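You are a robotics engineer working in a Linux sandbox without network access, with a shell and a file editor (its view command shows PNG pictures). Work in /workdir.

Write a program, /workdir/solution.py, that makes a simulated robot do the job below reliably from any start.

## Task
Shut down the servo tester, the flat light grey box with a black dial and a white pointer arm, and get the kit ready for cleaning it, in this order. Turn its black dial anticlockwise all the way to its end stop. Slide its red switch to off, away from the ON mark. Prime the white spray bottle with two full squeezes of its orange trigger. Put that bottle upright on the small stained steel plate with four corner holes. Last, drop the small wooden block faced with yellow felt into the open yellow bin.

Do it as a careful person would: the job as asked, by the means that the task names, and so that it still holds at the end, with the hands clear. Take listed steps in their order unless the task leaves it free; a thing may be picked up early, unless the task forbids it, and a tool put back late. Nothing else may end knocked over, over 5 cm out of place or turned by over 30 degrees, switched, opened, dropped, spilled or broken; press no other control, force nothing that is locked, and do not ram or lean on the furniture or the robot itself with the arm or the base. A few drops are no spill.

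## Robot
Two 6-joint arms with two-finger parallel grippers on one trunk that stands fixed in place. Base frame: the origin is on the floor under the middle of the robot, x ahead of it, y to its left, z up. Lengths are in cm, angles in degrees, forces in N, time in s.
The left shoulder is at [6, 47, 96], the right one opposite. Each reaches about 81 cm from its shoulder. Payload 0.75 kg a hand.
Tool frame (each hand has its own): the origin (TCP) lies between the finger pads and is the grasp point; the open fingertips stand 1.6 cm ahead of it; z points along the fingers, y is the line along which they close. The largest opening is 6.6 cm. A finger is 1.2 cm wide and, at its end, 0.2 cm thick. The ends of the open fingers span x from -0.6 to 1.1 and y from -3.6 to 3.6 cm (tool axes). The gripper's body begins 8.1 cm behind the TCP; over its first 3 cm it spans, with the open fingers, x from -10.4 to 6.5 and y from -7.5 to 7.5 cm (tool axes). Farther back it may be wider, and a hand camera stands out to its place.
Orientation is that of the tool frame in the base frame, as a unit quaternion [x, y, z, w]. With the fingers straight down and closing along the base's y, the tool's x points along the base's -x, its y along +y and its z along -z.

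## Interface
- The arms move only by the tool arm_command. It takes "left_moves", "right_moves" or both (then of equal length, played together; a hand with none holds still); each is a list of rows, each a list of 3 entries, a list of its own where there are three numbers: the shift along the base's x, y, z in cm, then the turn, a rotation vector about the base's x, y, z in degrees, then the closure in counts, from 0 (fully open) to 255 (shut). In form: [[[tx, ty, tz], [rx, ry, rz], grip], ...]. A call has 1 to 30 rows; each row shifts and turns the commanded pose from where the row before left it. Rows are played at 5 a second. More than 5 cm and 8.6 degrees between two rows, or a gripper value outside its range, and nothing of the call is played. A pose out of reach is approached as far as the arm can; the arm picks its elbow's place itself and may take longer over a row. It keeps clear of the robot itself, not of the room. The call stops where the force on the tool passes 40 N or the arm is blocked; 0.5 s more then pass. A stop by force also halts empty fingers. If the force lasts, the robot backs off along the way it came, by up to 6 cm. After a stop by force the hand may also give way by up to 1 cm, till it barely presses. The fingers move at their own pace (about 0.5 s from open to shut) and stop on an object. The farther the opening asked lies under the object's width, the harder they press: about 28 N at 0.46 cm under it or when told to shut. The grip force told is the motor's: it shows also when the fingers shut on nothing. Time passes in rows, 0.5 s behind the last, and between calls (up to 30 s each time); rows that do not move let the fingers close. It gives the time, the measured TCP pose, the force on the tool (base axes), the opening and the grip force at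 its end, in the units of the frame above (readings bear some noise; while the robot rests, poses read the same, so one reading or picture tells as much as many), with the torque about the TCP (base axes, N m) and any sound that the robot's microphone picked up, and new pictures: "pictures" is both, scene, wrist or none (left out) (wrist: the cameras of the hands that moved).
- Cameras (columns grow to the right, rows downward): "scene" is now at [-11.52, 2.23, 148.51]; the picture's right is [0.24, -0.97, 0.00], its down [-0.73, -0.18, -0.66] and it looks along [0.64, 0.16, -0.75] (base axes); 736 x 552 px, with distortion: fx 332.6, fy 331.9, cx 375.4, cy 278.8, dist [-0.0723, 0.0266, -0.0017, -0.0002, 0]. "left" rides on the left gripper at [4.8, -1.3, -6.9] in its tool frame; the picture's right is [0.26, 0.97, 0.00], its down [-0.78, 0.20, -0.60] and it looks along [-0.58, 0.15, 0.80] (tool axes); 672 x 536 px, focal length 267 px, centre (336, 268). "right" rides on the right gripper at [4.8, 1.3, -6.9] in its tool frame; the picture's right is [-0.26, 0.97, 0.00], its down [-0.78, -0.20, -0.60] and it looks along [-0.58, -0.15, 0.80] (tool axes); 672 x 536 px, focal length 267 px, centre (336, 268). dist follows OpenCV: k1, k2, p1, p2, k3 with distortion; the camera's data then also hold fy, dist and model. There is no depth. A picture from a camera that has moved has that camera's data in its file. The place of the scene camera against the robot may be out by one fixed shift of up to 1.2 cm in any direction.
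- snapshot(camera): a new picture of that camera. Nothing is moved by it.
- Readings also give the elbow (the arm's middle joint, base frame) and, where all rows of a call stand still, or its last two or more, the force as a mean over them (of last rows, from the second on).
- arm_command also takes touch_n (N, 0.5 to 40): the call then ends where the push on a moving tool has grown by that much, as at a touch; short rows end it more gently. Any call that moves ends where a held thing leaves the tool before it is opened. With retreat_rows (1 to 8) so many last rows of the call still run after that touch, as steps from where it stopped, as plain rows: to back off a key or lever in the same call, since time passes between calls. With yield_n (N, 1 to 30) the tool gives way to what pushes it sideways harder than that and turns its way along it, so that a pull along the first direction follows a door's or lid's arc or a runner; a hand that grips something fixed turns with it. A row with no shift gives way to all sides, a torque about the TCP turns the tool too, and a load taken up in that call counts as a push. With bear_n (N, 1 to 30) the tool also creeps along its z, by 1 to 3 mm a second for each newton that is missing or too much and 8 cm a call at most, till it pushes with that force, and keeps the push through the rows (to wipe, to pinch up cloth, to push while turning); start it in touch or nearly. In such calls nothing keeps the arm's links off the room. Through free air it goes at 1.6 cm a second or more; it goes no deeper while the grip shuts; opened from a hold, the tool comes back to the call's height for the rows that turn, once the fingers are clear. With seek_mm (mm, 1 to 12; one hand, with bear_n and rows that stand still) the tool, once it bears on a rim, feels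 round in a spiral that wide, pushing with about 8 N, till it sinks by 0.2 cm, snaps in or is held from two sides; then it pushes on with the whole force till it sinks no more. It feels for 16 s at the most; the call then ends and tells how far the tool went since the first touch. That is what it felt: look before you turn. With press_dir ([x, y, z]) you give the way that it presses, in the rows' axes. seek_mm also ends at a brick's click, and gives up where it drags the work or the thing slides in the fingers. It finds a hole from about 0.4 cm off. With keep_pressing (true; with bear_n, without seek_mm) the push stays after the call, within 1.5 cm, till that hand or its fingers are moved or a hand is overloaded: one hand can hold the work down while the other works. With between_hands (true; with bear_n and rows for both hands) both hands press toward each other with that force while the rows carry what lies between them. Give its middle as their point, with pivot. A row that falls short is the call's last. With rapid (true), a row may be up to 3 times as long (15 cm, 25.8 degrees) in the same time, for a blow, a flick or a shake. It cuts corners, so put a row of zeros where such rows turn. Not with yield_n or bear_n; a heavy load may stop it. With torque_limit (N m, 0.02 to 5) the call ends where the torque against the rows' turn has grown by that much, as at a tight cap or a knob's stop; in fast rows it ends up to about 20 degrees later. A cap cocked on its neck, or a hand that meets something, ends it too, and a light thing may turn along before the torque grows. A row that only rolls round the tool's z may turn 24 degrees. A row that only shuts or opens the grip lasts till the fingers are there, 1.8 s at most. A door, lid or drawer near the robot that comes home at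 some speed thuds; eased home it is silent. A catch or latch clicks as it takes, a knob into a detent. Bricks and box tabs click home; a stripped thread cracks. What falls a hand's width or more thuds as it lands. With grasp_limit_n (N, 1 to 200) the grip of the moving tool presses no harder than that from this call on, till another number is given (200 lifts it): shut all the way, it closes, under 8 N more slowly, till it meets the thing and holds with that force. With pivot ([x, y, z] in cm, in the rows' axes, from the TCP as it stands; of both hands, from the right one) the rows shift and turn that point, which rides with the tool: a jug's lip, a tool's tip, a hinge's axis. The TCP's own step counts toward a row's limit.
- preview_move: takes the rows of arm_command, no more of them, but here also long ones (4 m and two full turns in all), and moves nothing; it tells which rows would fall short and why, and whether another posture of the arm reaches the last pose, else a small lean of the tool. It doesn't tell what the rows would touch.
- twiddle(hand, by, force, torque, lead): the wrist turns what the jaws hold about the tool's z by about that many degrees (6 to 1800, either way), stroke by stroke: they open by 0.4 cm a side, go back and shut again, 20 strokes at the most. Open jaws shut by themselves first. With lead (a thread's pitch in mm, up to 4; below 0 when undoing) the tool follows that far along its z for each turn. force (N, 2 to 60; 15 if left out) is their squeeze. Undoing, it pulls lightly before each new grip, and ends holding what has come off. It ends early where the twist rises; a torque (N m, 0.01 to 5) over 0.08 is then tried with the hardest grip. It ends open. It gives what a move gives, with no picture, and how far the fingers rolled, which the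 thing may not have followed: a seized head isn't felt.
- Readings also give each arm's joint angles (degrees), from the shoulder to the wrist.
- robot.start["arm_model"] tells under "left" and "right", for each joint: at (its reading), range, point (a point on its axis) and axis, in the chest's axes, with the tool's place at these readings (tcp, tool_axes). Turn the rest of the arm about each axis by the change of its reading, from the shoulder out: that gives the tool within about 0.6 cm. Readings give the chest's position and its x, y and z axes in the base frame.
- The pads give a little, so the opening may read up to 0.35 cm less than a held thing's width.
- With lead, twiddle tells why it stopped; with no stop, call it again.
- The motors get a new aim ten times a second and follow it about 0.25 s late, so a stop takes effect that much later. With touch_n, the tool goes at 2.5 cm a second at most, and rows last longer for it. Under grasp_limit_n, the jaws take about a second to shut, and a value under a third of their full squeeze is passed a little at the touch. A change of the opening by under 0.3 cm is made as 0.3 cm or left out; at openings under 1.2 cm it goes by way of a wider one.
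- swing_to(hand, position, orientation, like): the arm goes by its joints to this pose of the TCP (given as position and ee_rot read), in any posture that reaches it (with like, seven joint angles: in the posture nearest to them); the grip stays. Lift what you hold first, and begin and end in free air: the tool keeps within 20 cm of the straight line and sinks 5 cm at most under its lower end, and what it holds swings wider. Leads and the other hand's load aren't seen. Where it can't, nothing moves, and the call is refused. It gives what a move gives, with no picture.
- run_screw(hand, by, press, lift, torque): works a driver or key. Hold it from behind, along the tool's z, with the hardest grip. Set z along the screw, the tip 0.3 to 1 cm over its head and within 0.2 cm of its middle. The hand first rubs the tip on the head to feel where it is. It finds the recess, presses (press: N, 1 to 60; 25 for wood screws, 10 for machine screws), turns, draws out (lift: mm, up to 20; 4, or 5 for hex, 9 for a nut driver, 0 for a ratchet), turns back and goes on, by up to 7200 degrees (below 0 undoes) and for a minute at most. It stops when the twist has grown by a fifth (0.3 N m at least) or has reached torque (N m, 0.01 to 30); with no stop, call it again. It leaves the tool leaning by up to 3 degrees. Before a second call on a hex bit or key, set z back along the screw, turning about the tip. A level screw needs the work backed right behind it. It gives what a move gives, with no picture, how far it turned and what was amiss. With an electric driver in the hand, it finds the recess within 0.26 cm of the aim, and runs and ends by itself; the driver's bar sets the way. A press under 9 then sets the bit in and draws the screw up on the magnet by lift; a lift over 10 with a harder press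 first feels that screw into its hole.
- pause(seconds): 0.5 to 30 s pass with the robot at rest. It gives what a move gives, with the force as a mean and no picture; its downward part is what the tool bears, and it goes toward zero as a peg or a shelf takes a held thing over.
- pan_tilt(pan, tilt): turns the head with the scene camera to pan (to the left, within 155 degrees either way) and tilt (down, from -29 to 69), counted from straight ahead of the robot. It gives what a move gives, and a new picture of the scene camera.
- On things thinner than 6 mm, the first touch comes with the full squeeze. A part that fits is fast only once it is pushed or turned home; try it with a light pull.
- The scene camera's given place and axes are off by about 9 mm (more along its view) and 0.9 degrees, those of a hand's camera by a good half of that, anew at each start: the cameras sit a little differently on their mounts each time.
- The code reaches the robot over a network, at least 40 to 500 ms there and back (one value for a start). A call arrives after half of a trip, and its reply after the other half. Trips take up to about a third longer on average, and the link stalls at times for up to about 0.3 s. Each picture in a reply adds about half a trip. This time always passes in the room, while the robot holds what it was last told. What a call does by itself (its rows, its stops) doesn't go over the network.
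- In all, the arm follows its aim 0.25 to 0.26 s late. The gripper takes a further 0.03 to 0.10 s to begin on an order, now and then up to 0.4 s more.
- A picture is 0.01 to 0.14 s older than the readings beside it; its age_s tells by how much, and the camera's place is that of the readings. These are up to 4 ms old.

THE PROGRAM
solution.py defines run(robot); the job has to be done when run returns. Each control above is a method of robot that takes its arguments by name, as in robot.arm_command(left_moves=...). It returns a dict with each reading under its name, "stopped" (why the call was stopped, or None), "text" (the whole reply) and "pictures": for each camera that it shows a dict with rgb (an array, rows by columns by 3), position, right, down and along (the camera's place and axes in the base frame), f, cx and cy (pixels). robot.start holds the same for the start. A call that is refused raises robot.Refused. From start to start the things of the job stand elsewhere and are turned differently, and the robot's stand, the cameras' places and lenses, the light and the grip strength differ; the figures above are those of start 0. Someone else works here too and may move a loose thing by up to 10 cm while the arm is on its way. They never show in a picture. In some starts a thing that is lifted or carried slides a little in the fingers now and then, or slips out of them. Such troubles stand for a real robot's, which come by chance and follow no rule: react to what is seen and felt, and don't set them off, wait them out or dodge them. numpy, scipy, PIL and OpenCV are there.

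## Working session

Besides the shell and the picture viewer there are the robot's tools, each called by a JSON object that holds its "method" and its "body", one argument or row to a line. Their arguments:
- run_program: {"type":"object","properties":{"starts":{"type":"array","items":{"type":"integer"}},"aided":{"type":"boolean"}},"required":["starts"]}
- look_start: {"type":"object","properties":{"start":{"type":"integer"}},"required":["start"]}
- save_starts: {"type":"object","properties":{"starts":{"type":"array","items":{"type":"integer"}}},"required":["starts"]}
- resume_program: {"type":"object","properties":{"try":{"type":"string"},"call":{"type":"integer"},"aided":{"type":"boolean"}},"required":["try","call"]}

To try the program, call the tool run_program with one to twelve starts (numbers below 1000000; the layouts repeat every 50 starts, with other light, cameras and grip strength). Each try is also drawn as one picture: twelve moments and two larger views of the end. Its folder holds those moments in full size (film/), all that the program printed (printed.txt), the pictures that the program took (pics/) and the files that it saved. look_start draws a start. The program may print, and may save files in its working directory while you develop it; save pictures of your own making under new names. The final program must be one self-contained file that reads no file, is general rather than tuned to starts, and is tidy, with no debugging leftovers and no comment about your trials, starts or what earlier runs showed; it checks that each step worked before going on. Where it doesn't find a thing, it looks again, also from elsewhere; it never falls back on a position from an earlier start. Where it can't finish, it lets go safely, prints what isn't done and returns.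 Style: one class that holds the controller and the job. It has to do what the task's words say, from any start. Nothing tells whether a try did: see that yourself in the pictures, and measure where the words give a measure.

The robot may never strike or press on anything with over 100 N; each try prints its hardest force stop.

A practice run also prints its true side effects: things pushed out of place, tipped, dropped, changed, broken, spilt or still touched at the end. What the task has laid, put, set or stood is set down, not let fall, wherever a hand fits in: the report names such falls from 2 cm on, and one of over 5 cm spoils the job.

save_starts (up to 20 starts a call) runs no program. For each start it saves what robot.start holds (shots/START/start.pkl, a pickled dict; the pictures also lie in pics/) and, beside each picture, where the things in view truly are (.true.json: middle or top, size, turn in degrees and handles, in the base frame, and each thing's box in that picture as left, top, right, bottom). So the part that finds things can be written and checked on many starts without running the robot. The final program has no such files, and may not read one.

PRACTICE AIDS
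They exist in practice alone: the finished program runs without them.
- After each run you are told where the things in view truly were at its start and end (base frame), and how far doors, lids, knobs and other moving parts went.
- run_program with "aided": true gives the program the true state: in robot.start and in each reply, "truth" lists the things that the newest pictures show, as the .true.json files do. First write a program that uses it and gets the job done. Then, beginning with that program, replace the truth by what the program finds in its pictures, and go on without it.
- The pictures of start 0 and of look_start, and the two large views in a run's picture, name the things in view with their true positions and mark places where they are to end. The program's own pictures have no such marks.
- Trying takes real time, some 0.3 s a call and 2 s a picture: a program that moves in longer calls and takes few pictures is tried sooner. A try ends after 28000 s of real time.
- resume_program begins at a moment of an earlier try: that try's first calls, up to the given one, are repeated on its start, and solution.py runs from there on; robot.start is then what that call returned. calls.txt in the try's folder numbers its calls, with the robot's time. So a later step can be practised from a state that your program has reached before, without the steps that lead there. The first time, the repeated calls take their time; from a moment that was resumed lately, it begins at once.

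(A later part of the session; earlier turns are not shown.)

View /workdir/m.png

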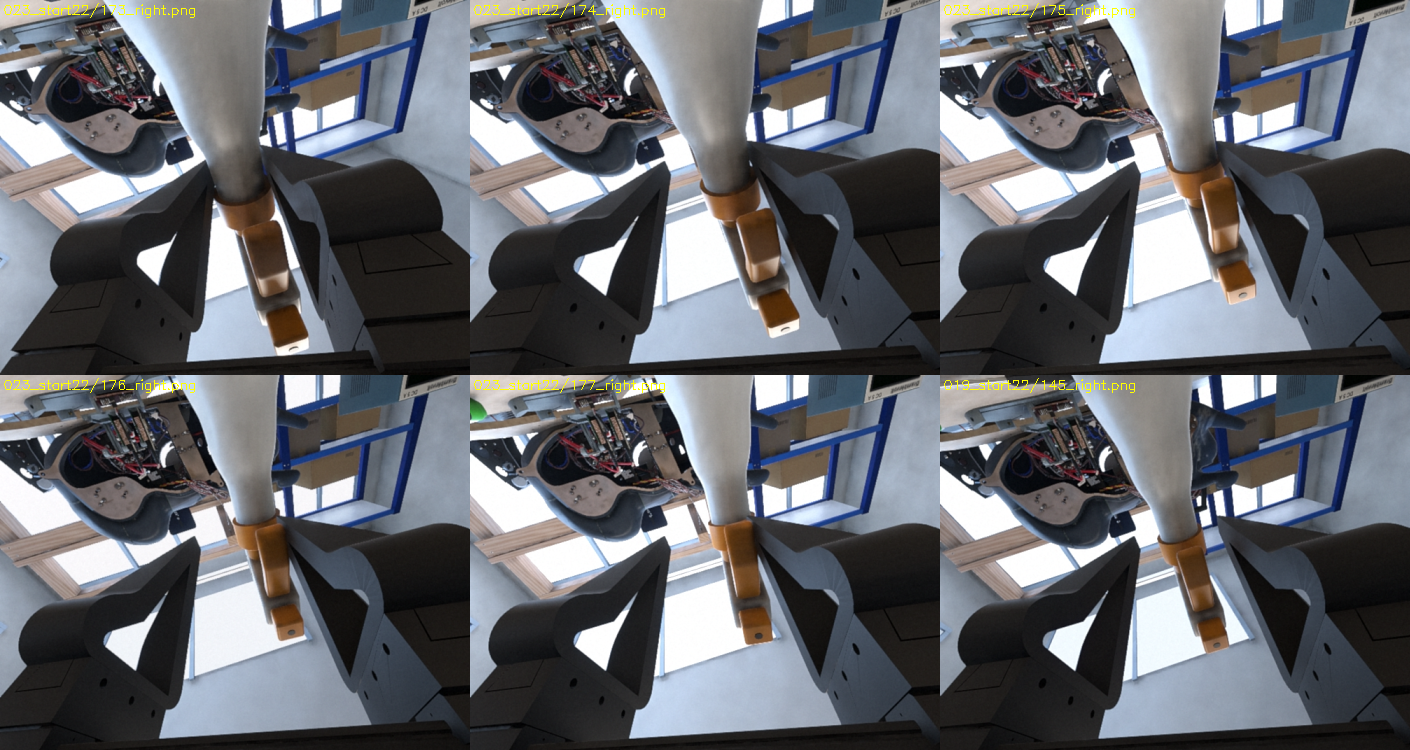

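```bash
cd /workdir && rm -f m.png && python - <<'E'
import cv2,numpy as np
im=cv2.imread('runs/019_start16/looks.png'); print(im.shape)
cv2.imwrite('m.png',im[600:1200])
E
grep "look block" runs/019_start16/log.txt runs/019_start9/log.txt runs/019_start2/log.txt | sed -e 's/err//g; s/score //; s/ mount / m/; s/  */ /g; s/\[ /[/g' | cut -c10-150
```

```text
(2100, 1800, 3)
start16/log.txt:205.7 [138] look block 0.32 seen 1.00 (-0.1 1.4 -0.1 y4 t0) d [-0.79 -0.17 -0.11 3.35] skew [0.1 -3.7 0.7] m0.90
start16/log.txt:208.6 [141] look block 0.42 seen 1.00 (1.0 1.5 -0.2 y3 t0) d [-0.88 0.81 -0.08 -1.25] skew [-1.9 -5.4 1.1] m0.90
start16/log.txt:231.3 [154] look block 0.39 seen 1.00 (0.1 1.0 -0.2 y3 t0) d [1.11 -0.54 -0.06 3.61] skew [-0.9 -1.6 0.7] m0.90
start16/log.txt:234.4 [157] look block 0.39 seen 1.00 (0.7 1.5 -0.3 y2 t0) d [-0.82 0.19 -0.06 -0.67] skew [-3.1 -1.9 1. ] m0.90
start16/log.txt:339.2 [218] look block 0.45 seen 1.00 (1.8 2.2 -0.4 y5 t0) d [1.85 -0.6 -0.1 4.14] skew [-0.7 -4. 0.4] m0.90
start16/log.txt:342.6 [221] look block 0.46 seen 1.00 (1.9 2.4 -0.5 y4 t0) d [-0.29 -0.05 -0.06 -0.1 ] skew [-1.2 -4.1 0.5] m0.90
start16/log.txt:366.1 [234] look block 0.45 seen 1.00 (1.9 2.5 -0.6 y6 t0) d [0.07 -0.12 -0.11 3.11] skew [0.8 -4.2 -0.4] m0.90
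start16/log.txt:369.2 [237] look block 0.42 seen 0.93 (1.8 2.3 -0.6 y5 t0) d [0.24 -0. -0.03 -0.31] skew [1.3 -4.2 -0.1] m0.90
start16/log.txt:395.8 [253] look block 0.42 seen 1.00 (1.2 2.1 -0.7 y6 t0) d [0.67 -0.42 -0.06 5.06] skew [0.1 -2.2 0.5] m0.90
start16/log.txt:398.8 [256] look block 0.41 seen 1.00 (1.8 2.7 -0.7 y6 t0) d [-0.81 0.13 -0.06 -0.23] skew [-1.9 -2.3 0.1] m0.90
start9/log.txt:128.5 [87] look block 0.56 seen 1.00 (-0.1 0.1 -0.0 y2 t0) d [-1.97 -0.3 -0.02 2.1 ] skew [-0.1 0.6 0.3] m0.89
start9/log.txt:131.7 [90] look block 0.57 seen 1.00 (-0.1 -0.0 0.0 y2 t0) d [-0.09 -0.03 0.04 -0.2 ] skew [-0.3 0.3 0.4] m0.89
start9/log.txt:133.5 [92] look block 0.58 seen 1.00 (-0.0 -0.1 0.0 y2 t0) d [-0.07 -0.05 0.01 -0.18] skew [-0.6 0.1 0.6] m0.89
start2/log.txt:140.1 [81] look block 0.57 seen 1.00 (0.6 0.2 0.1 y-4 t0) d [-1.24 -0.82 0.12 -3.87] skew [0.7 2.7 -1. ] m0.91
start2/log.txt:144.9 [85] look block 0.48 seen 1.00 (0.3 0.2 0.2 y-3 t0) d [0.09 -0.31 0.08 1.04] skew [-0.2 2.4 -1.8] m0.91
start2/log.txt:148.2 [88] look block 0.44 seen 1.00 (0.2 0.2 0.2 y-3 t0) d [0.03 -0.04 0.05 0.12] skew [-0.4 1.8 -1.9] m0.91
start2/log.txt:235.9 [144] look block 0.48 seen 1.00 (0.5 -0.2 0.1 y-1 t0) d [0.83 -1.27 0.14 0.42] skew [0.9 4.4 -0.2] m0.91
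start2/log.txt:240.4 [148] look block 0.40 seen 1.00 (0.5 -0.4 0.2 y-1 t0) d [0.09 0.2 0.1 -0.38] skew [1.3 4.2 0.1] m0.91
start2/log.txt:243.7 [151] look block 0.32 seen 1.00 (0.4 -0.3 0.3 y-1 t0) d [0.06 -0.06 0.03 0.3 ] skew [1.1 3.9 -0.3] m0.91
```

View /workdir/m.png

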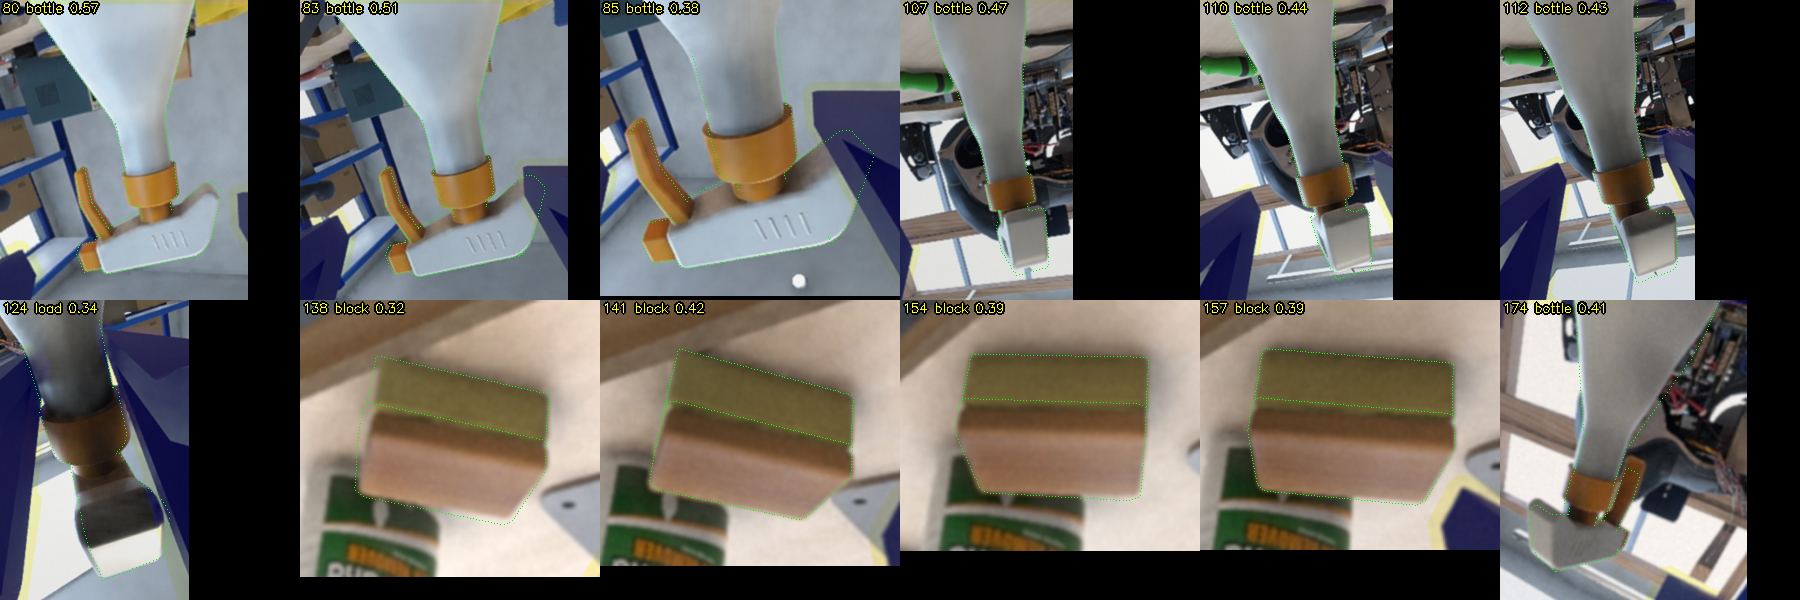

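```bash
cd /workdir && wc -l src/*.py dev/*.py && cat src/a_base.py
```

```text
   437 src/a_base.py
   100 src/b_arm.py
   472 src/c_job.py
   340 src/d_steps.py
    10 dev/edit.py
    15 dev/exp.py
    25 dev/fing0.py
   107 dev/hook.py
    67 dev/kin.py
    36 dev/lib.py
    22 dev/pnp0.py
    18 dev/t_arm.py
    17 dev/t_bare.py
    30 dev/t_bot.py
    15 dev/t_bot0.py
    25 dev/t_col.py
    11 dev/t_crop.py
    13 dev/t_dbg.py
    33 dev/t_fing.py
    20 dev/t_fing2.py
    20 dev/t_first.py
     8 dev/t_lag.py
    19 dev/t_lag2.py
     9 dev/t_maps.py
    15 dev/t_mark.py
    13 dev/t_mount.py
    17 dev/t_mount2.py
    26 dev/t_mount3.py
    23 dev/t_mount4.py
    26 dev/t_mount5.py
    45 dev/t_plan.py
    33 dev/t_rest.py
    27 dev/t_search.py
     9 dev/t_tab.py
    28 dev/t_tester.py
   137 dev/vis.py
    14 dev/zoom.py
  2282 total
"""Shut down the servo tester and get the cleaning kit ready.

Things are found by fitting the outlines of simple solid models to the pictures: first in the
scene picture, then more finely, again and again, with the camera of the hand that works on them.
Lengths are in cm, angles in degrees, poses are 4 x 4 matrices in the base frame.
"""
from itertools import chain, islice, pairwise, product
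from types import SimpleNamespace as Record

import cv2
import numpy as np
from numpy.linalg import inv, norm
from scipy.spatial import ConvexHull
from scipy.spatial.transform import Rotation

# ---------------------------------------------------------------- poses


def shift(x, y=0.0, z=0.0):
    pose = np.eye(4)
    pose[:3, 3] = x if np.ndim(x) else (x, y, z)
    return pose


def turn(axis, degrees):
    """Pose (or a stack of poses) turned about an axis."""
    i, j = {'x': (1, 2), 'y': (2, 0), 'z': (0, 1)}[axis]
    c, s = np.cos(np.radians(degrees)), np.sin(np.radians(degrees))
    pose = np.tile(np.eye(4), np.shape(degrees) + (1, 1))
    pose[..., i, i], pose[..., i, j], pose[..., j, i], pose[..., j, j] = c, -s, s, c
    return pose


def twist(six):
    """Pose (or a stack of poses) from a shift and a rotation vector."""
    six = np.asarray(six, float)
    pose = np.tile(np.eye(4), six.shape[:-1] + (1, 1))
    pose[..., :3, :3] = Rotation.from_rotvec(np.radians(six[..., 3:])).as_matrix()
    pose[..., :3, 3] = six[..., :3]
    return pose


def step_between(a, b):
    """Shift and rotation vector, in base axes, that lead from pose a to pose b."""
    spin = Rotation.from_matrix(b[:3, :3] @ a[:3, :3].T).as_rotvec(degrees=True)
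    return b[:3, 3] - a[:3, 3], spin


def between(a, b, share):
    """The pose (or poses) at that share of the straight way from a to b."""
    pose = twist(np.multiply.outer(share, np.concatenate(step_between(a, b))))
    pose[..., :3, :3] = pose[..., :3, :3] @ a[:3, :3]
    pose[..., :3, 3] += a[:3, 3]
    return pose


def straight(poses, pace):
    """Poses along straight lines through the given ones, at most pace cm or twice as many degrees apart."""
    path = [poses[0]]
    for a, b in pairwise(poses):
        move, spin = step_between(a, b)
        count = int(max(norm(move), norm(spin) / 2) / pace) + 1
        path.extend(between(a, b, np.arange(1, count + 1) / count))


def apply(pose, points):
    return np.asarray(points) @ np.swapaxes(pose[..., :3, :3], -1, -2) + pose[..., None, :3, 3]


def bearing(vector):
    return np.degrees(np.arctan2(vector[..., 1], vector[..., 0]))


def wrap(degrees, period=360):
    return (degrees + period / 2) % period - period / 2


def tilt_of(pose):
    return np.degrees(np.arccos(np.clip(pose[2, 2], -1, 1)))


def tool_pose(position, heading, lean):
    """Fingers closing level, pointing down and raised by lean toward the heading."""
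    return shift(position) @ turn('z', heading) @ turn('y', 180 - lean)


# ---------------------------------------------------------------- models

BENCH_Z = 90.0

# How a material differs from what lies round it, as weights on log red, green and blue.
# Any other material shows by contrast of whatever kind.
CONTRAST = {'black': (-0.6, -0.6, -0.6), 'panel': (-6, 0, 6.5), 'red': (1.6, -1.6, 0),
            'orange': (1.6, 0, -1.6), 'yellow': (0, 2, -2.3), 'wood': (2, -0.5, -2.5)}

# Each material's colour against the bench's (brightness, red over green, green over blue), with its spread.
COLOUR_AXES = np.array([[1 / 3, 1, 0], [1 / 3, -1, 1], [1 / 3, 0, -1]], np.float32)
COLOURS = {'bench': ((-0.1, 0, 0), (0.3, 0.04, 0.05)),
           'panel': ((0.05, -0.06, -0.06), (0.2, 0.04, 0.04)),
           'black': ((-1.2, -0.03, -0.08), (0.5, 0.1, 0.1)),
           'red': ((-0.65, 0.65, -0.1), (0.4, 0.25, 0.15)),
           'white': ((-0.2, -0.04, -0.03), (0.25, 0.04, 0.05)),
           'orange': ((-0.75, 0.4, 0.7), (0.45, 0.15, 0.3)),
           'steel': ((-0.32, -0.05, -0.08), (0.15, 0.04, 0.04)),
           'wood': ((-0.55, 0.19, 0.17), (0.25, 0.06, 0.08)),
           'felt': ((-0.8, 0.03, 0.32), (0.3, 0.06, 0.13)),
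           'yellow': ((-0.8, 0.17, 1.05), (0.4, 0.1, 0.35))}


def solid(points, material):
    hull = ConvexHull(np.asarray(points, float))
    return Record(points=hull.points[hull.vertices], material=material, area=hull.area,
                  planes=np.unique(hull.equations.round(5), axis=0))


def slab(x, y, z, material, radius=0.0):
    """Box over the given ranges, its upright edges rounded by radius."""
    angles = np.radians(np.arange(11.25, 360, 22.5))
    ring = [[np.where(v > 0, high - radius, low + radius) + 1.02 * radius * v
             for v, (low, high) in ((np.cos(a), x), (np.sin(a), y))] for a in angles]
    return solid([(*point, level) for point in ring for level in z], material)


def lathe(x, y, rings, material, power=2.0):
    """Upright round body; a ring is (z, radius) or (z, half length, half width)."""
    angles = np.radians(np.arange(0, 360, 15))
    c, s = (np.sign(v) * abs(v) ** (2 / power) for v in (np.cos(angles), np.sin(angles)))
    return solid(np.vstack([np.c_[x + r[1] * c, y + r[-1] * s, np.full(len(c), r[0])]
                            for r in rings]), material)


def prism(profile, half_width, material):
    return solid([(x, y, z) for x, z in profile for y in (-half_width, half_width)], material)


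DIAL = np.array([-0.6, 3.9, 4.65])
SWITCH_ON = np.array([-2.4, 7.4, 4.32])
SWITCH_TRAVEL = 1.0


def tester_model(slid=0.0):
    x, y, z = SWITCH_ON - (slid, 0, 0)
    knob = [(DIAL[2] + 0.55 * np.sin(a), 1.2 * np.cos(a))
            for a in np.radians([-70, -40, -15, 15, 40, 70])]
    return [slab((-5, 5), (-8.5, 8.5), (0, 3.05), 'black', 0.3),
            slab((-4.95, 4.95), (-8.45, 8.45), (3, 3.2), 'panel', 0.3),
            slab((-4.58, -2.64), (-6.84, -0.77), (3.1, 3.33), 'black', 0.08),
            lathe(-3.5, 0.78, [(3.1, 0.88), (3.54, 0.88)], 'black'),
            slab((-4.18, -1.62), (6.68, 8.33), (3.1, 3.31), 'black', 0.15),
            slab((-1.13, 0.74), (-5.68, -1.02), (3.1, 5.3), 'black'),
            lathe(*DIAL[:2], [(3.1, 0.52), (DIAL[2], 0.52)], 'black'),
            lathe(*DIAL[:2], knob, 'black'),
            slab((x - 0.57, x + 0.57), (y - 0.75, y + 0.75), (3.2, z), 'red', 0.15)]


def bottle_model():
    """Origin under the neck, x toward the nozzle."""
    body = [(0, 3.8, 2.25), (0.5, 4.19, 2.6), (7.7, 4.19, 2.6), (8.9, 3.89, 2.45), (13.67, 1.49, 1.44)]
    return [lathe(0, 0, body, 'white', 2.3),
            lathe(0, 0, [(12, 1.39), (16.44, 1.39)], 'white'),
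            prism([(-4.06, 18.46), (-3.66, 18.36), (-1.9, 19.2), (-2.5, 22.5), (-3.2, 21.5)], 1.1, 'white'),
            prism([(-1.9, 19.2), (1, 19.3), (4.49, 20.3), (4.49, 22.2), (4.2, 22.5), (-2.4, 22.5)],
                  1.1, 'white'),
            lathe(0, 0, [(18.15, 1.0), (19.5, 1.0)], 'orange'),
            lathe(0, 0, [(16.44, 1.55), (18.25, 1.55)], 'orange'),
            slab((4.4, 5.94), (-0.63, 0.63), (20.69, 22.27), 'orange'),
            prism([(3.39, 20.3), (3.92, 20.3), (4.64, 17.83), (4.09, 17.83)], 0.59, 'orange'),
            prism([(3.91, 15.72), (4.32, 15.72), (4.64, 17.83), (4.09, 17.83)], 0.59, 'orange')]


def plate_model():
    holes = [lathe(x, y, [(0.3, 0.38), (0.51, 0.38)], 'black') for x in (-5.9, 5.9) for y in (-3.5, 3.5)]
    return [slab((-7.35, 7.35), (-4.85, 4.85), (0, 0.5), 'steel', 1.2)] + holes


def block_model():
    top = np.vstack([slab((-3.5, 3.5), (-2.25, 2.25), (2.2, 3.4), 'wood', 0.35).points,
                     slab((-3.2, 3.2), (-1.95, 1.95), (3.6, 3.7), 'wood', 0.2).points])
    return [slab((-3.42, 3.42), (-2.12, 2.12), (0, 2.2), 'felt', 0.1), solid(top, 'wood')]


def bin_model():
    return [solid(np.vstack([slab((-5.5, 5.5), (-3.4, 3.4), (0, 1), 'yellow', 1).points,
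                             slab((-5.6, 5.6), (-3.6, 3.6), (4, 5.2), 'yellow', 1).points]), 'yellow')]


def finger_model(gap):
    """Both fingers in the tool frame; their roots only hide things."""
    sections = ((1.6, (-0.2, 0.77), (0.01, 0.16)), (-3.8, (-2.1, 1.83), (0.52, 2.58)))
    blades = [solid([(x, side * (gap / 2 + y), z) for z, xs, ys in sections for x in xs for y in ys],
                    'finger') for side in (-1, 1)]
    roots = [slab((-2.2, 2), sorted(side * (gap / 2 + y) for y in (0.4, 4.2)), (-8, -3.3), None)
             for side in (-1, 1)]
    return blades + roots


# ---------------------------------------------------------------- pictures


def view_of(picture):
    pose = shift(np.array(picture['position'], float))
    axes = np.array([picture['right'], picture['down'], picture['along']]).T
    pose[:3, :3] = Rotation.from_matrix(axes).as_matrix()
    smooth = cv2.GaussianBlur(picture['rgb'].astype(np.float32), (0, 0), 0.7)
    hidden = np.ones(smooth.shape[:2], np.uint8)
    hidden[4:-4, 4:-4] = 0
    return Record(log=np.log(smooth + 15), hidden=hidden, pose=pose,
                  focus=np.array([picture['f'], picture.get('fy', picture['f'])]),
                  centre=np.array([picture['cx'], picture['cy']]),
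                  dist=np.array(picture.get('dist', np.zeros(5)), float))


def project(view, points):
    """Pixels of points that are given in the camera's frame."""
    depth = np.maximum(points[..., 2], 0.5)
    x, y = points[..., 0] / depth, points[..., 1] / depth
    if view.dist.any():
        k1, k2, p1, p2, k3 = view.dist
        r = np.minimum(x * x + y * y, 3)
        x, y = x * k + 2 * p1 * x * y + p2 * (r + 2 * x * x), y * k + p1 * (r + 2 * y * y) + 2 * p2 * x * y
    return np.stack([x, y], -1) * view.focus + view.centre


def sample(image, pixels):
    grid = np.atleast_2d(pixels[..., 0]).astype(np.float32), np.atleast_2d(pixels[..., 1]).astype(np.float32)
    values = cv2.remap(image, *grid, cv2.INTER_LINEAR, borderMode=cv2.BORDER_REPLICATE)
    return values.reshape(pixels.shape[:-1] + image.shape[2:])


def hide(view, parts, placed, rim):
    """Mark what the parts cover as not to be used; placed is their pose in the camera's frame."""
    for part in parts:
        hull = cv2.convexHull(project(view, apply(placed, part.points)).astype(np.int32))
        cv2.fillConvexPoly(view.hidden, hull, 1)
        cv2.polylines(view.hidden, [hull], True, 1, 2 * rim)


def first_hit(parts, eye, targets):
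    """Number of the part that the ray from the eye through each target meets first, or -1."""
    depth = np.full((len(parts) + 1, len(targets)), 1e9)
    for i, part in enumerate(parts):
        slope = (targets - eye) @ part.planes[:, :3].T
        meet = -(part.planes[:, :3] @ eye + part.planes[:, 3]) / np.where(abs(slope) < 1e-9, 1e-9, slope)
        near, far = np.where(slope < 0, meet, 0).max(1), np.where(slope >= 0, meet, np.inf).min(1)
        depth[i + 1] = np.where(near < far, near, np.inf)
    return depth.argmin(0) - 1


def outline(parts, view, placed, count):
    """Points on the model's visible edges, their outward directions in the picture and their contrasts."""
    edges = [np.zeros((1, 9))]
    for i, part in enumerate(parts):
        corners = apply(placed, part.points)
        if part.material and corners[:, 2].min() > 0.6:
            pixels = project(view, corners)
            a = cv2.convexHull(pixels.astype(np.float32), returnPoints=False).ravel()
            b = np.roll(a, -1)
            edges.append(np.c_[part.points[a], part.points[b], pixels[b] - pixels[a], np.full(len(a), i)])
    edges = np.vstack(edges)
    size = np.array(view.hidden.shape[::-1])
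    lengths = norm(edges[:, 6:8], axis=1) + 1e-9
    ends = np.cumsum(lengths)
    along = np.arange(0.5, ends[-1], 1.5)
    k = np.searchsorted(ends, along)
    share = ((ends[k] - along) / lengths[k])[:, None]
    points = edges[k, :3] * share + edges[k, 3:6] * (1 - share)
    chosen = np.flatnonzero((abs(project(view, apply(placed, points)) - size / 2) < size / 2).all(1))
    chosen = chosen[::len(chosen) // count + 1]
    k, points = k[chosen], points[chosen]
    normals = edges[k][:, [7, 6]] * [1, -1] / lengths[k, None]
    owner = edges[k, 8].astype(int)
    pixel = (np.c_[normals, np.zeros(len(k))] * apply(placed, points)[:, 2:] / view.focus[0]) @ placed[:3, :3]
    eye = inv(placed)[:3, 3]
    inside, outside = first_hit(parts, eye, points - 0.5 * pixel), first_hit(parts, eye, points + pixel)
    materials = np.array([part.material or '' for part in parts] + [''])
    keep = (inside == owner) & (outside < owner) & (materials[outside] != materials[owner])
    weights = np.array([CONTRAST.get(part.material, (0, 0, 0)) for part in parts], np.float32)
    return points[keep], normals[keep], weights[owner[keep]]


def edge_strength(step, weights):
    """How well the steps in log colour, inside minus outside, suit the contrasts: -1 to 1."""
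    plain = 0.6 * abs(step).sum(-1) + 3 * abs(step[..., 0] - step[..., 2])
    return np.tanh(1.5 * np.where(weights.any(-1), (step * weights).sum(-1), plain))


def find_edges(view, pixels, normals, weights, reach):
    """Distance to the likeliest edge along each normal, and its strength."""
    offsets = np.arange(-reach - 2, reach + 3.0)
    profile = sample(view.log, pixels[:, None] + offsets[:, None] * normals[:, None])
    response = edge_strength(0.1 * (profile[:, :-2] - profile[:, 2:]), weights[:, None])
    before, peak, after, offsets = response[:, :-2], response[:, 1:-1], response[:, 2:], offsets[2:-2]
    strength = np.where((peak >= before) & (peak > after), np.tanh(10 * peak.clip(0)), 0)
    best = np.arange(len(pixels)), (strength * np.exp(-(offsets / reach) ** 2)).argmax(1)
    bend = np.minimum((before - 2 * peak + after)[best], -1e-7)
    return offsets[best[1]] + np.clip(0.5 * (before - after)[best] / bend, -0.5, 0.5), strength[best]


def refine(parts, view, place, cov, state, reaches):
    """Pull the model's outline onto the picture's edges, against a prior of zero mean."""
    prior, nudges = inv(cov), 0.01 * np.eye(len(cov))
    for reach in reaches:
        points, normals, weights = outline(parts, view, place(state), 500)
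        pixels = project(view, apply(place(state), points))
        seen = sample(view.hidden, pixels) == 0 if len(points) else np.zeros(0, bool)
        if seen.sum() < 15:
            return Record(state=state, cov=cov, score=0.0, seen=0.0)
        points, normals, weights, pixels = points[seen], normals[seen], weights[seen], pixels[seen]
        miss, strength = find_edges(view, pixels, normals, weights, reach)
        slope = ((project(view, apply(place(state + nudges), points)) - pixels) * normals).sum(-1).T / 0.01
        change = np.zeros(len(cov))
        for scale in np.geomspace(reach, max(reach / 4, 0.7), 4):
            weight = 0.1 * strength ** 2 / (1 + ((miss - slope @ change) / scale) ** 2) ** 2
            information = slope.T @ (slope * weight[:, None]) + prior
            change = np.linalg.solve(information, slope.T @ (weight * miss) - prior @ state)
        state = state + change
    score = np.mean(strength * np.exp(-((miss - slope @ change) / 1.5) ** 2))
    return Record(state=state, cov=inv(information), score=score, seen=seen.mean())


def locate(parts, view, place, cov, rng, effort=8):
    """Fit the model to the picture.

    place maps states, expected to have zero mean and covariance cov, to poses in the camera's frame.
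    Random states are tried in ever narrower swarms, and the best are refined.
    """
    size, root = len(cov), np.linalg.cholesky(cov)
    points, normals, weights = outline(parts, view, place(np.zeros(size)), 160)
    if len(points) < 10:
        return Record(state=np.zeros(size), cov=cov, score=0.0, seen=0.0)
    states = np.zeros((effort, size))
    for scale in (1, 0.4, 0.15):
        swarm = states[:, None] + scale * rng.standard_normal((effort, 160, size)) @ root.T
        pixels = project(view, apply(place(swarm.reshape(-1, size)), points))
        blur = np.clip(0.25 * np.median(pixels[:160].std(0)), 1.5, 8)
        step = sample(view.log, pixels - blur * normals) - sample(view.log, pixels + blur * normals)
        merit = np.where(sample(view.hidden, pixels), 0.25, edge_strength(step, weights))
        merit = merit.mean(1).reshape(effort, -1)
        states = swarm[np.arange(effort), merit.argmax(1)]
    best = states[np.argsort(-merit.max(1))[:(effort + 2) // 3]]
    reaches = (6, 4, 3, 2, 2) if effort > 1 else (4, 3, 2)
    return max((refine(parts, view, place, cov, state, reaches) for state in best), key=lambda fit: fit.score)


def bench_grid(step):
    return np.array([(x, y, BENCH_Z) for x in np.arange(18, 85, step) for y in np.arange(-62, 62, step)])


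def likeness(view):
    """For each material, a picture of how much each pixel looks like it: 0 to 1."""
    grid = bench_grid(2)
    pixels = project(view, apply(inv(view.pose), grid[(abs(grid[:, :2] - (57, 0)) < (12, 45)).all(1)]))
    tones = sample(view.log, pixels[sample(view.hidden, pixels) == 0])
    bench = np.median(tones[tones.sum(1) >= np.median(tones.sum(1))], axis=0)
    colour = (view.log - bench) @ COLOUR_AXES
    return {name: np.where(view.hidden, 0.1, np.exp(-0.5 * (((colour - mean) / spread) ** 2).sum(-1)))
            .astype(np.float32) for name, (mean, spread) in COLOURS.items()}


def colour_merit(parts, view, maps, pose, shifts, rng):
    """How well the picture's colours suit the model at pose, moved by each of the shifts."""
    points = np.vstack([rng.dirichlet(np.full(len(part.points), 4 / len(part.points)), 60) @ part.points
                        for part in parts])
    owner = np.repeat(np.arange(len(parts)), 60)
    seen = first_hit(parts, (inv(pose) @ view.pose)[:3, 3], points) == owner
    materials = np.array([part.material for part in parts])[owner]
    areas = np.array([part.area for part in parts])[owner]
    merits, weights = [], []
    for material in np.unique(materials[seen]):
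        group = seen & (materials == material)
        chosen = apply(pose, rng.choice(points[group], 24, p=areas[group] / areas[group].sum()))
        pixels = project(view, apply(inv(view.pose), chosen + shifts[:, None]))
        merits.append(sample(maps[material], pixels).mean(1))
        weights.append(areas[group].sum() ** 0.3)
    return np.exp(np.average(np.log(np.array(merits) + 0.05), axis=0, weights=weights))


def settle_on(parts, view, maps, pose, rng, effort):
    """Fit the model near pose, sliding and turning it on the level, and judge it by edges and colours."""
    def moved(state):
        spin = twist(state @ np.eye(6)[[0, 1, 5]])
        return shift(pose[:3, 3]) @ spin @ shift(-pose[:3, 3]) @ pose

    fit = locate(parts, view, lambda state: inv(view.pose) @ moved(state), np.diag([1.2, 1.2, 14]) ** 2,
                 rng, effort)
    fit.pose = moved(fit.state)
    colour = colour_merit(parts, view, maps, fit.pose, np.zeros((1, 3)), rng)[0]
    fit.merit = fit.score * colour * min(1, fit.seen / 0.5)
    return fit


def search(parts, view, maps, rest, rng):
    """The best fit of the model anywhere on the bench; rest is how it lies there."""
    shifts = bench_grid(1.5) - (50, 0, BENCH_Z)
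    poses = [shift(50, 0, BENCH_Z) @ turn('z', yaw) @ rest for yaw in range(0, 360, 20)]
    merits = np.array([colour_merit(parts, view, maps, pose, shifts, rng) for pose in poses])
    fits, worst = [], 0.5 * merits.max()
    while len(fits) < 30 and merits.max() > worst:
        i, j = np.unravel_index(merits.argmax(), merits.shape)
        fits.append(settle_on(parts, view, maps, shift(shifts[j]) @ poses[i], rng, 1))
        near = norm(shifts - shifts[j], axis=1) < 3
        merits[:, near] *= 0.97
        merits[np.ix_(np.arange(i - 1, i + 2) % len(poses), near)] = 0
    fits.sort(key=lambda fit: -fit.merit)
    return max((settle_on(parts, view, maps, fit.pose, rng, 4) for fit in fits[:3]), key=lambda fit: fit.merit)


def dial_mark(view, placed):
    """Bearing of the dial's white mark on the tester, or None if it doesn't show."""
    angles, offsets = np.arange(-180, 180, 1.5), np.linspace(-0.24, 0.24, 13)
    stripes = np.array([(r, side, 0) for side in (-0.19, 0, 0.19) for r in np.linspace(0.05, 0.85, 9)])
    marks = np.array([apply(turn('z', angle), stripes) for angle in angles]).reshape(-1, 3)
    centres = np.array([(x, y, 0.55) for x, y in product(offsets, offsets)]) + DIAL
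    pixels = project(view, apply(placed, centres[:, None] + marks))
    tone = sample(view.log, pixels).mean(-1).reshape(len(centres), len(angles), 3, -1)
    ridge = (tone[:, :, 1] - np.maximum(tone[:, :, 0], tone[:, :, 2])).mean(-1).max(0)
    return angles[ridge.argmax()] if ridge.max() > 0.25 else None


def switch_travel(view, placed, rng):
    """How far the red switch stands from ON, or None if it doesn't show."""
    knob = tester_model(SWITCH_TRAVEL / 2)[-1:]
    fit = locate(knob, view, lambda state: placed @ twist(-state * np.eye(6)[0]), np.array([[0.25]]), rng, 2)
    return SWITCH_TRAVEL / 2 + fit.state[0] if fit.score * fit.seen > 0.2 else None


def bin_filled(view, placed):
    """Whether much of the bin's inside shows another colour than its yellow."""
    inside = [(x, y, 3) for x in np.linspace(-4, 4, 17) for y in np.linspace(-2, 2, 9)]
    rim = [(x, y, 4.8) for x in np.linspace(-4.5, 4.5, 19) for y in (-3.2, 3.2)]
    yellow = []
    for points in (inside, rim):
        pixels = project(view, apply(placed, points))
        yellow.append((sample(view.log, pixels) @ COLOUR_AXES[:, 2])[sample(view.hidden, pixels) == 0])
    return min(map(len, yellow)) > 10 and np.mean(yellow[0] < 0.55 * np.median(yellow[1])) > 0.3
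```

```bash
cd /workdir && cat src/b_arm.py && cat build.sh dev/edit.py lg.sh
```

```text
# ---------------------------------------------------------------- arms

JOINT_LOW = np.array([-175, -104, 16, -175, -105, -175])
JOINT_HIGH = np.array([175, 70, 178, 175, 126, 175])
UPPER_ARM, FOREARM, HAND = np.array([6, 0, 30]), 30, 20
OPEN_GAP = 6.6


def shoulder(hand):
    return np.array([6, -47 * hand.side, 96])


def links(hand, joints):
    """Poses of the elbow and of the tool. Like the functions below, it also takes stacks."""
    swing, lift, bend, roll, pitch, spin = np.moveaxis(joints, -1, 0)
    s = hand.side
    elbow = shift(shoulder(hand)) @ turn('z', s * swing) @ turn('y', lift) @ shift(UPPER_ARM)
    wrist = elbow @ turn('y', bend - 90) @ shift(FOREARM) @ turn('x', s * roll) @ turn('y', pitch)
    return elbow, wrist @ turn('x', s * spin) @ shift(HAND) @ turn('y', 90)


def solve(hand, pose, flip):
    """Joint angles for a tool pose, with the wrist pitched to the side that flip (1 or -1) gives.

    A pose out of reach gives the stretched arm.
    """
    wrist = pose[..., :3, 3] - HAND * pose[..., :3, 2] - shoulder(hand)
    span, upper = norm(wrist, axis=-1), norm(UPPER_ARM)
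    rise = np.degrees(np.arcsin(wrist[..., 2] / span))
    above, below = (np.degrees(np.arccos(np.clip((a * a + span * span - b * b) / (2 * a * span), -1, 1)))
                    for a, b in ((upper, FOREARM), (FOREARM, upper)))
    lift = bearing(UPPER_ARM[::2]) - rise - above
    m = turn('y', rise - below) @ turn('z', -bearing(wrist)) @ pose @ turn('y', -90)
    pitch = flip * np.degrees(np.arccos(np.clip(m[..., 0, 0], -1, 1)))
    roll, spin = bearing(flip * m[..., [2, 1], 0] * [-1, 1]), bearing(flip * m[..., 0, [2, 1]])
    s = hand.side
    return np.stack([s * bearing(wrist), lift, 90 - rise + below - lift, s * roll, pitch, s * spin], -1)


def wrist_radius(joints):
    lift, slope = np.radians(joints[..., 1]), np.radians(joints[..., 1] + joints[..., 2])
    return UPPER_ARM[0] * np.cos(lift) + UPPER_ARM[2] * np.sin(lift) + FOREARM * np.sin(slope)


def joint_room(joints):
    """Degrees that are left to the nearest end of a joint, or to the stretched elbow."""
    return np.minimum(joints - JOINT_LOW, JOINT_HIGH - joints).min(-1)


def strain(joints):
    """How near the posture is to the end of a joint or of the reach, or to a singularity: 1 is too near."""
    return np.max([(30 - joint_room(joints)) / 23, (80 - joints[..., 2]) / 37, (30 - abs(joints[..., 4])) / 22,
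                   (20 - wrist_radius(joints)) / 12], axis=0).clip(0)


def smooth(postures):
    """Whether the joints can follow this path, with no leap and none at its end."""
    return abs(np.diff(postures, axis=0)).max() < 40 and joint_room(postures[1:]).min() > 1


def friction_band(joints):
    """How far each joint trails its command while it moves."""
    return np.array([0.17, 0.45 + 0.014 * wrist_radius(joints), 0.42, 0.12, 0.2, 0.15])


def sag(joints):
    """How far each joint's command lies off it to bear the arm's weight."""
    return np.array([0, -0.032 * (wrist_radius(joints) - 7), -0.4, 0, 0, 0])


# Balls (x, y, z, radius) in the tool frame that cover the gripper and, last, its open fingers.
GRIPPER_BALLS = np.array(
    [(x, y, -9.3, 1.9) for x in (-1.1, 1.1) for y in (-5.9, -3, 0, 3, 5.9)]
    + [(4.6, 0, -8.6, 2.3), (-5, 0, -11, 2.8), (-8, 0, -11, 2.8), (0, 0, -14, 4), (0, 0, -19, 4.2)]
    + [(0, side * y, z, r) for side in (-1, 1) for y, z, r in ((5, -5.5, 2.3), (4.4, -2.2, 1.6), (3.5, 0.7, 1))])
FINGER_BALLS = 6


def arm_balls(hand, joints):
    """Balls that cover forearm, gripper and fingers, in this order."""
    elbow, tool = links(hand, joints)
    forearm = np.linspace(elbow[..., :3, 3], tool[..., :3, 3] - HAND * tool[..., :3, 2], 6, endpoint=False, axis=-2)
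    centres = np.concatenate([forearm, apply(tool, GRIPPER_BALLS[:, :3])], axis=-2)
    return np.insert(centres, 3, np.r_[np.full(6, 4), GRIPPER_BALLS[:, 3]], axis=-1)


def distance(balls, things):
    """Least distance between the balls (of each set, if they are stacked) and the things that are known."""
    least = np.full(balls.shape[:-1], np.inf)
    for thing in things:
        if thing.pose is not None:
            local = apply(inv(thing.pose), balls[..., :3])
            for part in thing.parts:
                least = np.minimum(least, (local @ part.planes[:, :3].T + part.planes[:, 3]).max(-1))
    return (least - balls[..., 3]).min(-1)


def height(balls):
    """Least height of the balls above the bench."""
    return (balls[..., 2] - balls[..., 3]).min(-1) - BENCH_Z
#!/bin/bash
cd /workdir
python - "$1" <<'PY'
import sys
r=lambda n:open(f'/workdir/src/{n}.py').read()
s=r('a_base')+'\n\n'+r('b_arm')+'\n\n'+r('c_job')+'\n'+r('d_steps')
if sys.argv[1]=='dev':
    h=open('/workdir/dev/hook.py').read()
    s+=h+"\n\n_print=print\n_log=open('log.txt','w')\ndef print(*a,**k):\n    k.pop('flush',None); k.pop('file',None); _print(*a,file=_log,flush=True,**k)\n    if str(a[0]).startswith(('Setback','Not done','All done')): _print(*a)\n"
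open('/workdir/solution.py','w').write(s); compile(s,'s','exec'); print(len(s.splitlines()),'lines')
PY
def edit(name,*pairs):
    p=f'/workdir/src/{name}.py'; s=open(p).read()
    for a,b in zip(pairs[::2],pairs[1::2]):
        assert s.count(a)==1,(s.count(a),a)
        s=s.replace(a,b)
    open(p,'w').write(s)
def block(name,start,end,new):
    p=f'/workdir/src/{name}.py'; s=open(p).read(); assert s.count(start)==1,(s.count(start),start)
    a=s.index(start); b=s.index(end,a+1) if end else len(s)
    open(p,'w').write(s[:a]+new+s[b:])
#!/bin/bash
# lg.sh run from count
sed -n "/$2/,\$p" runs/$1/log.txt | grep -v "^ *dial_mark\|^ *switch_travel" | head -${3:-30} | sed -e 's/err//g; s/score //; s/ mount / m/; s/  */ /g; s/\[ /[/g' | cut -c1-${4:-170}
```

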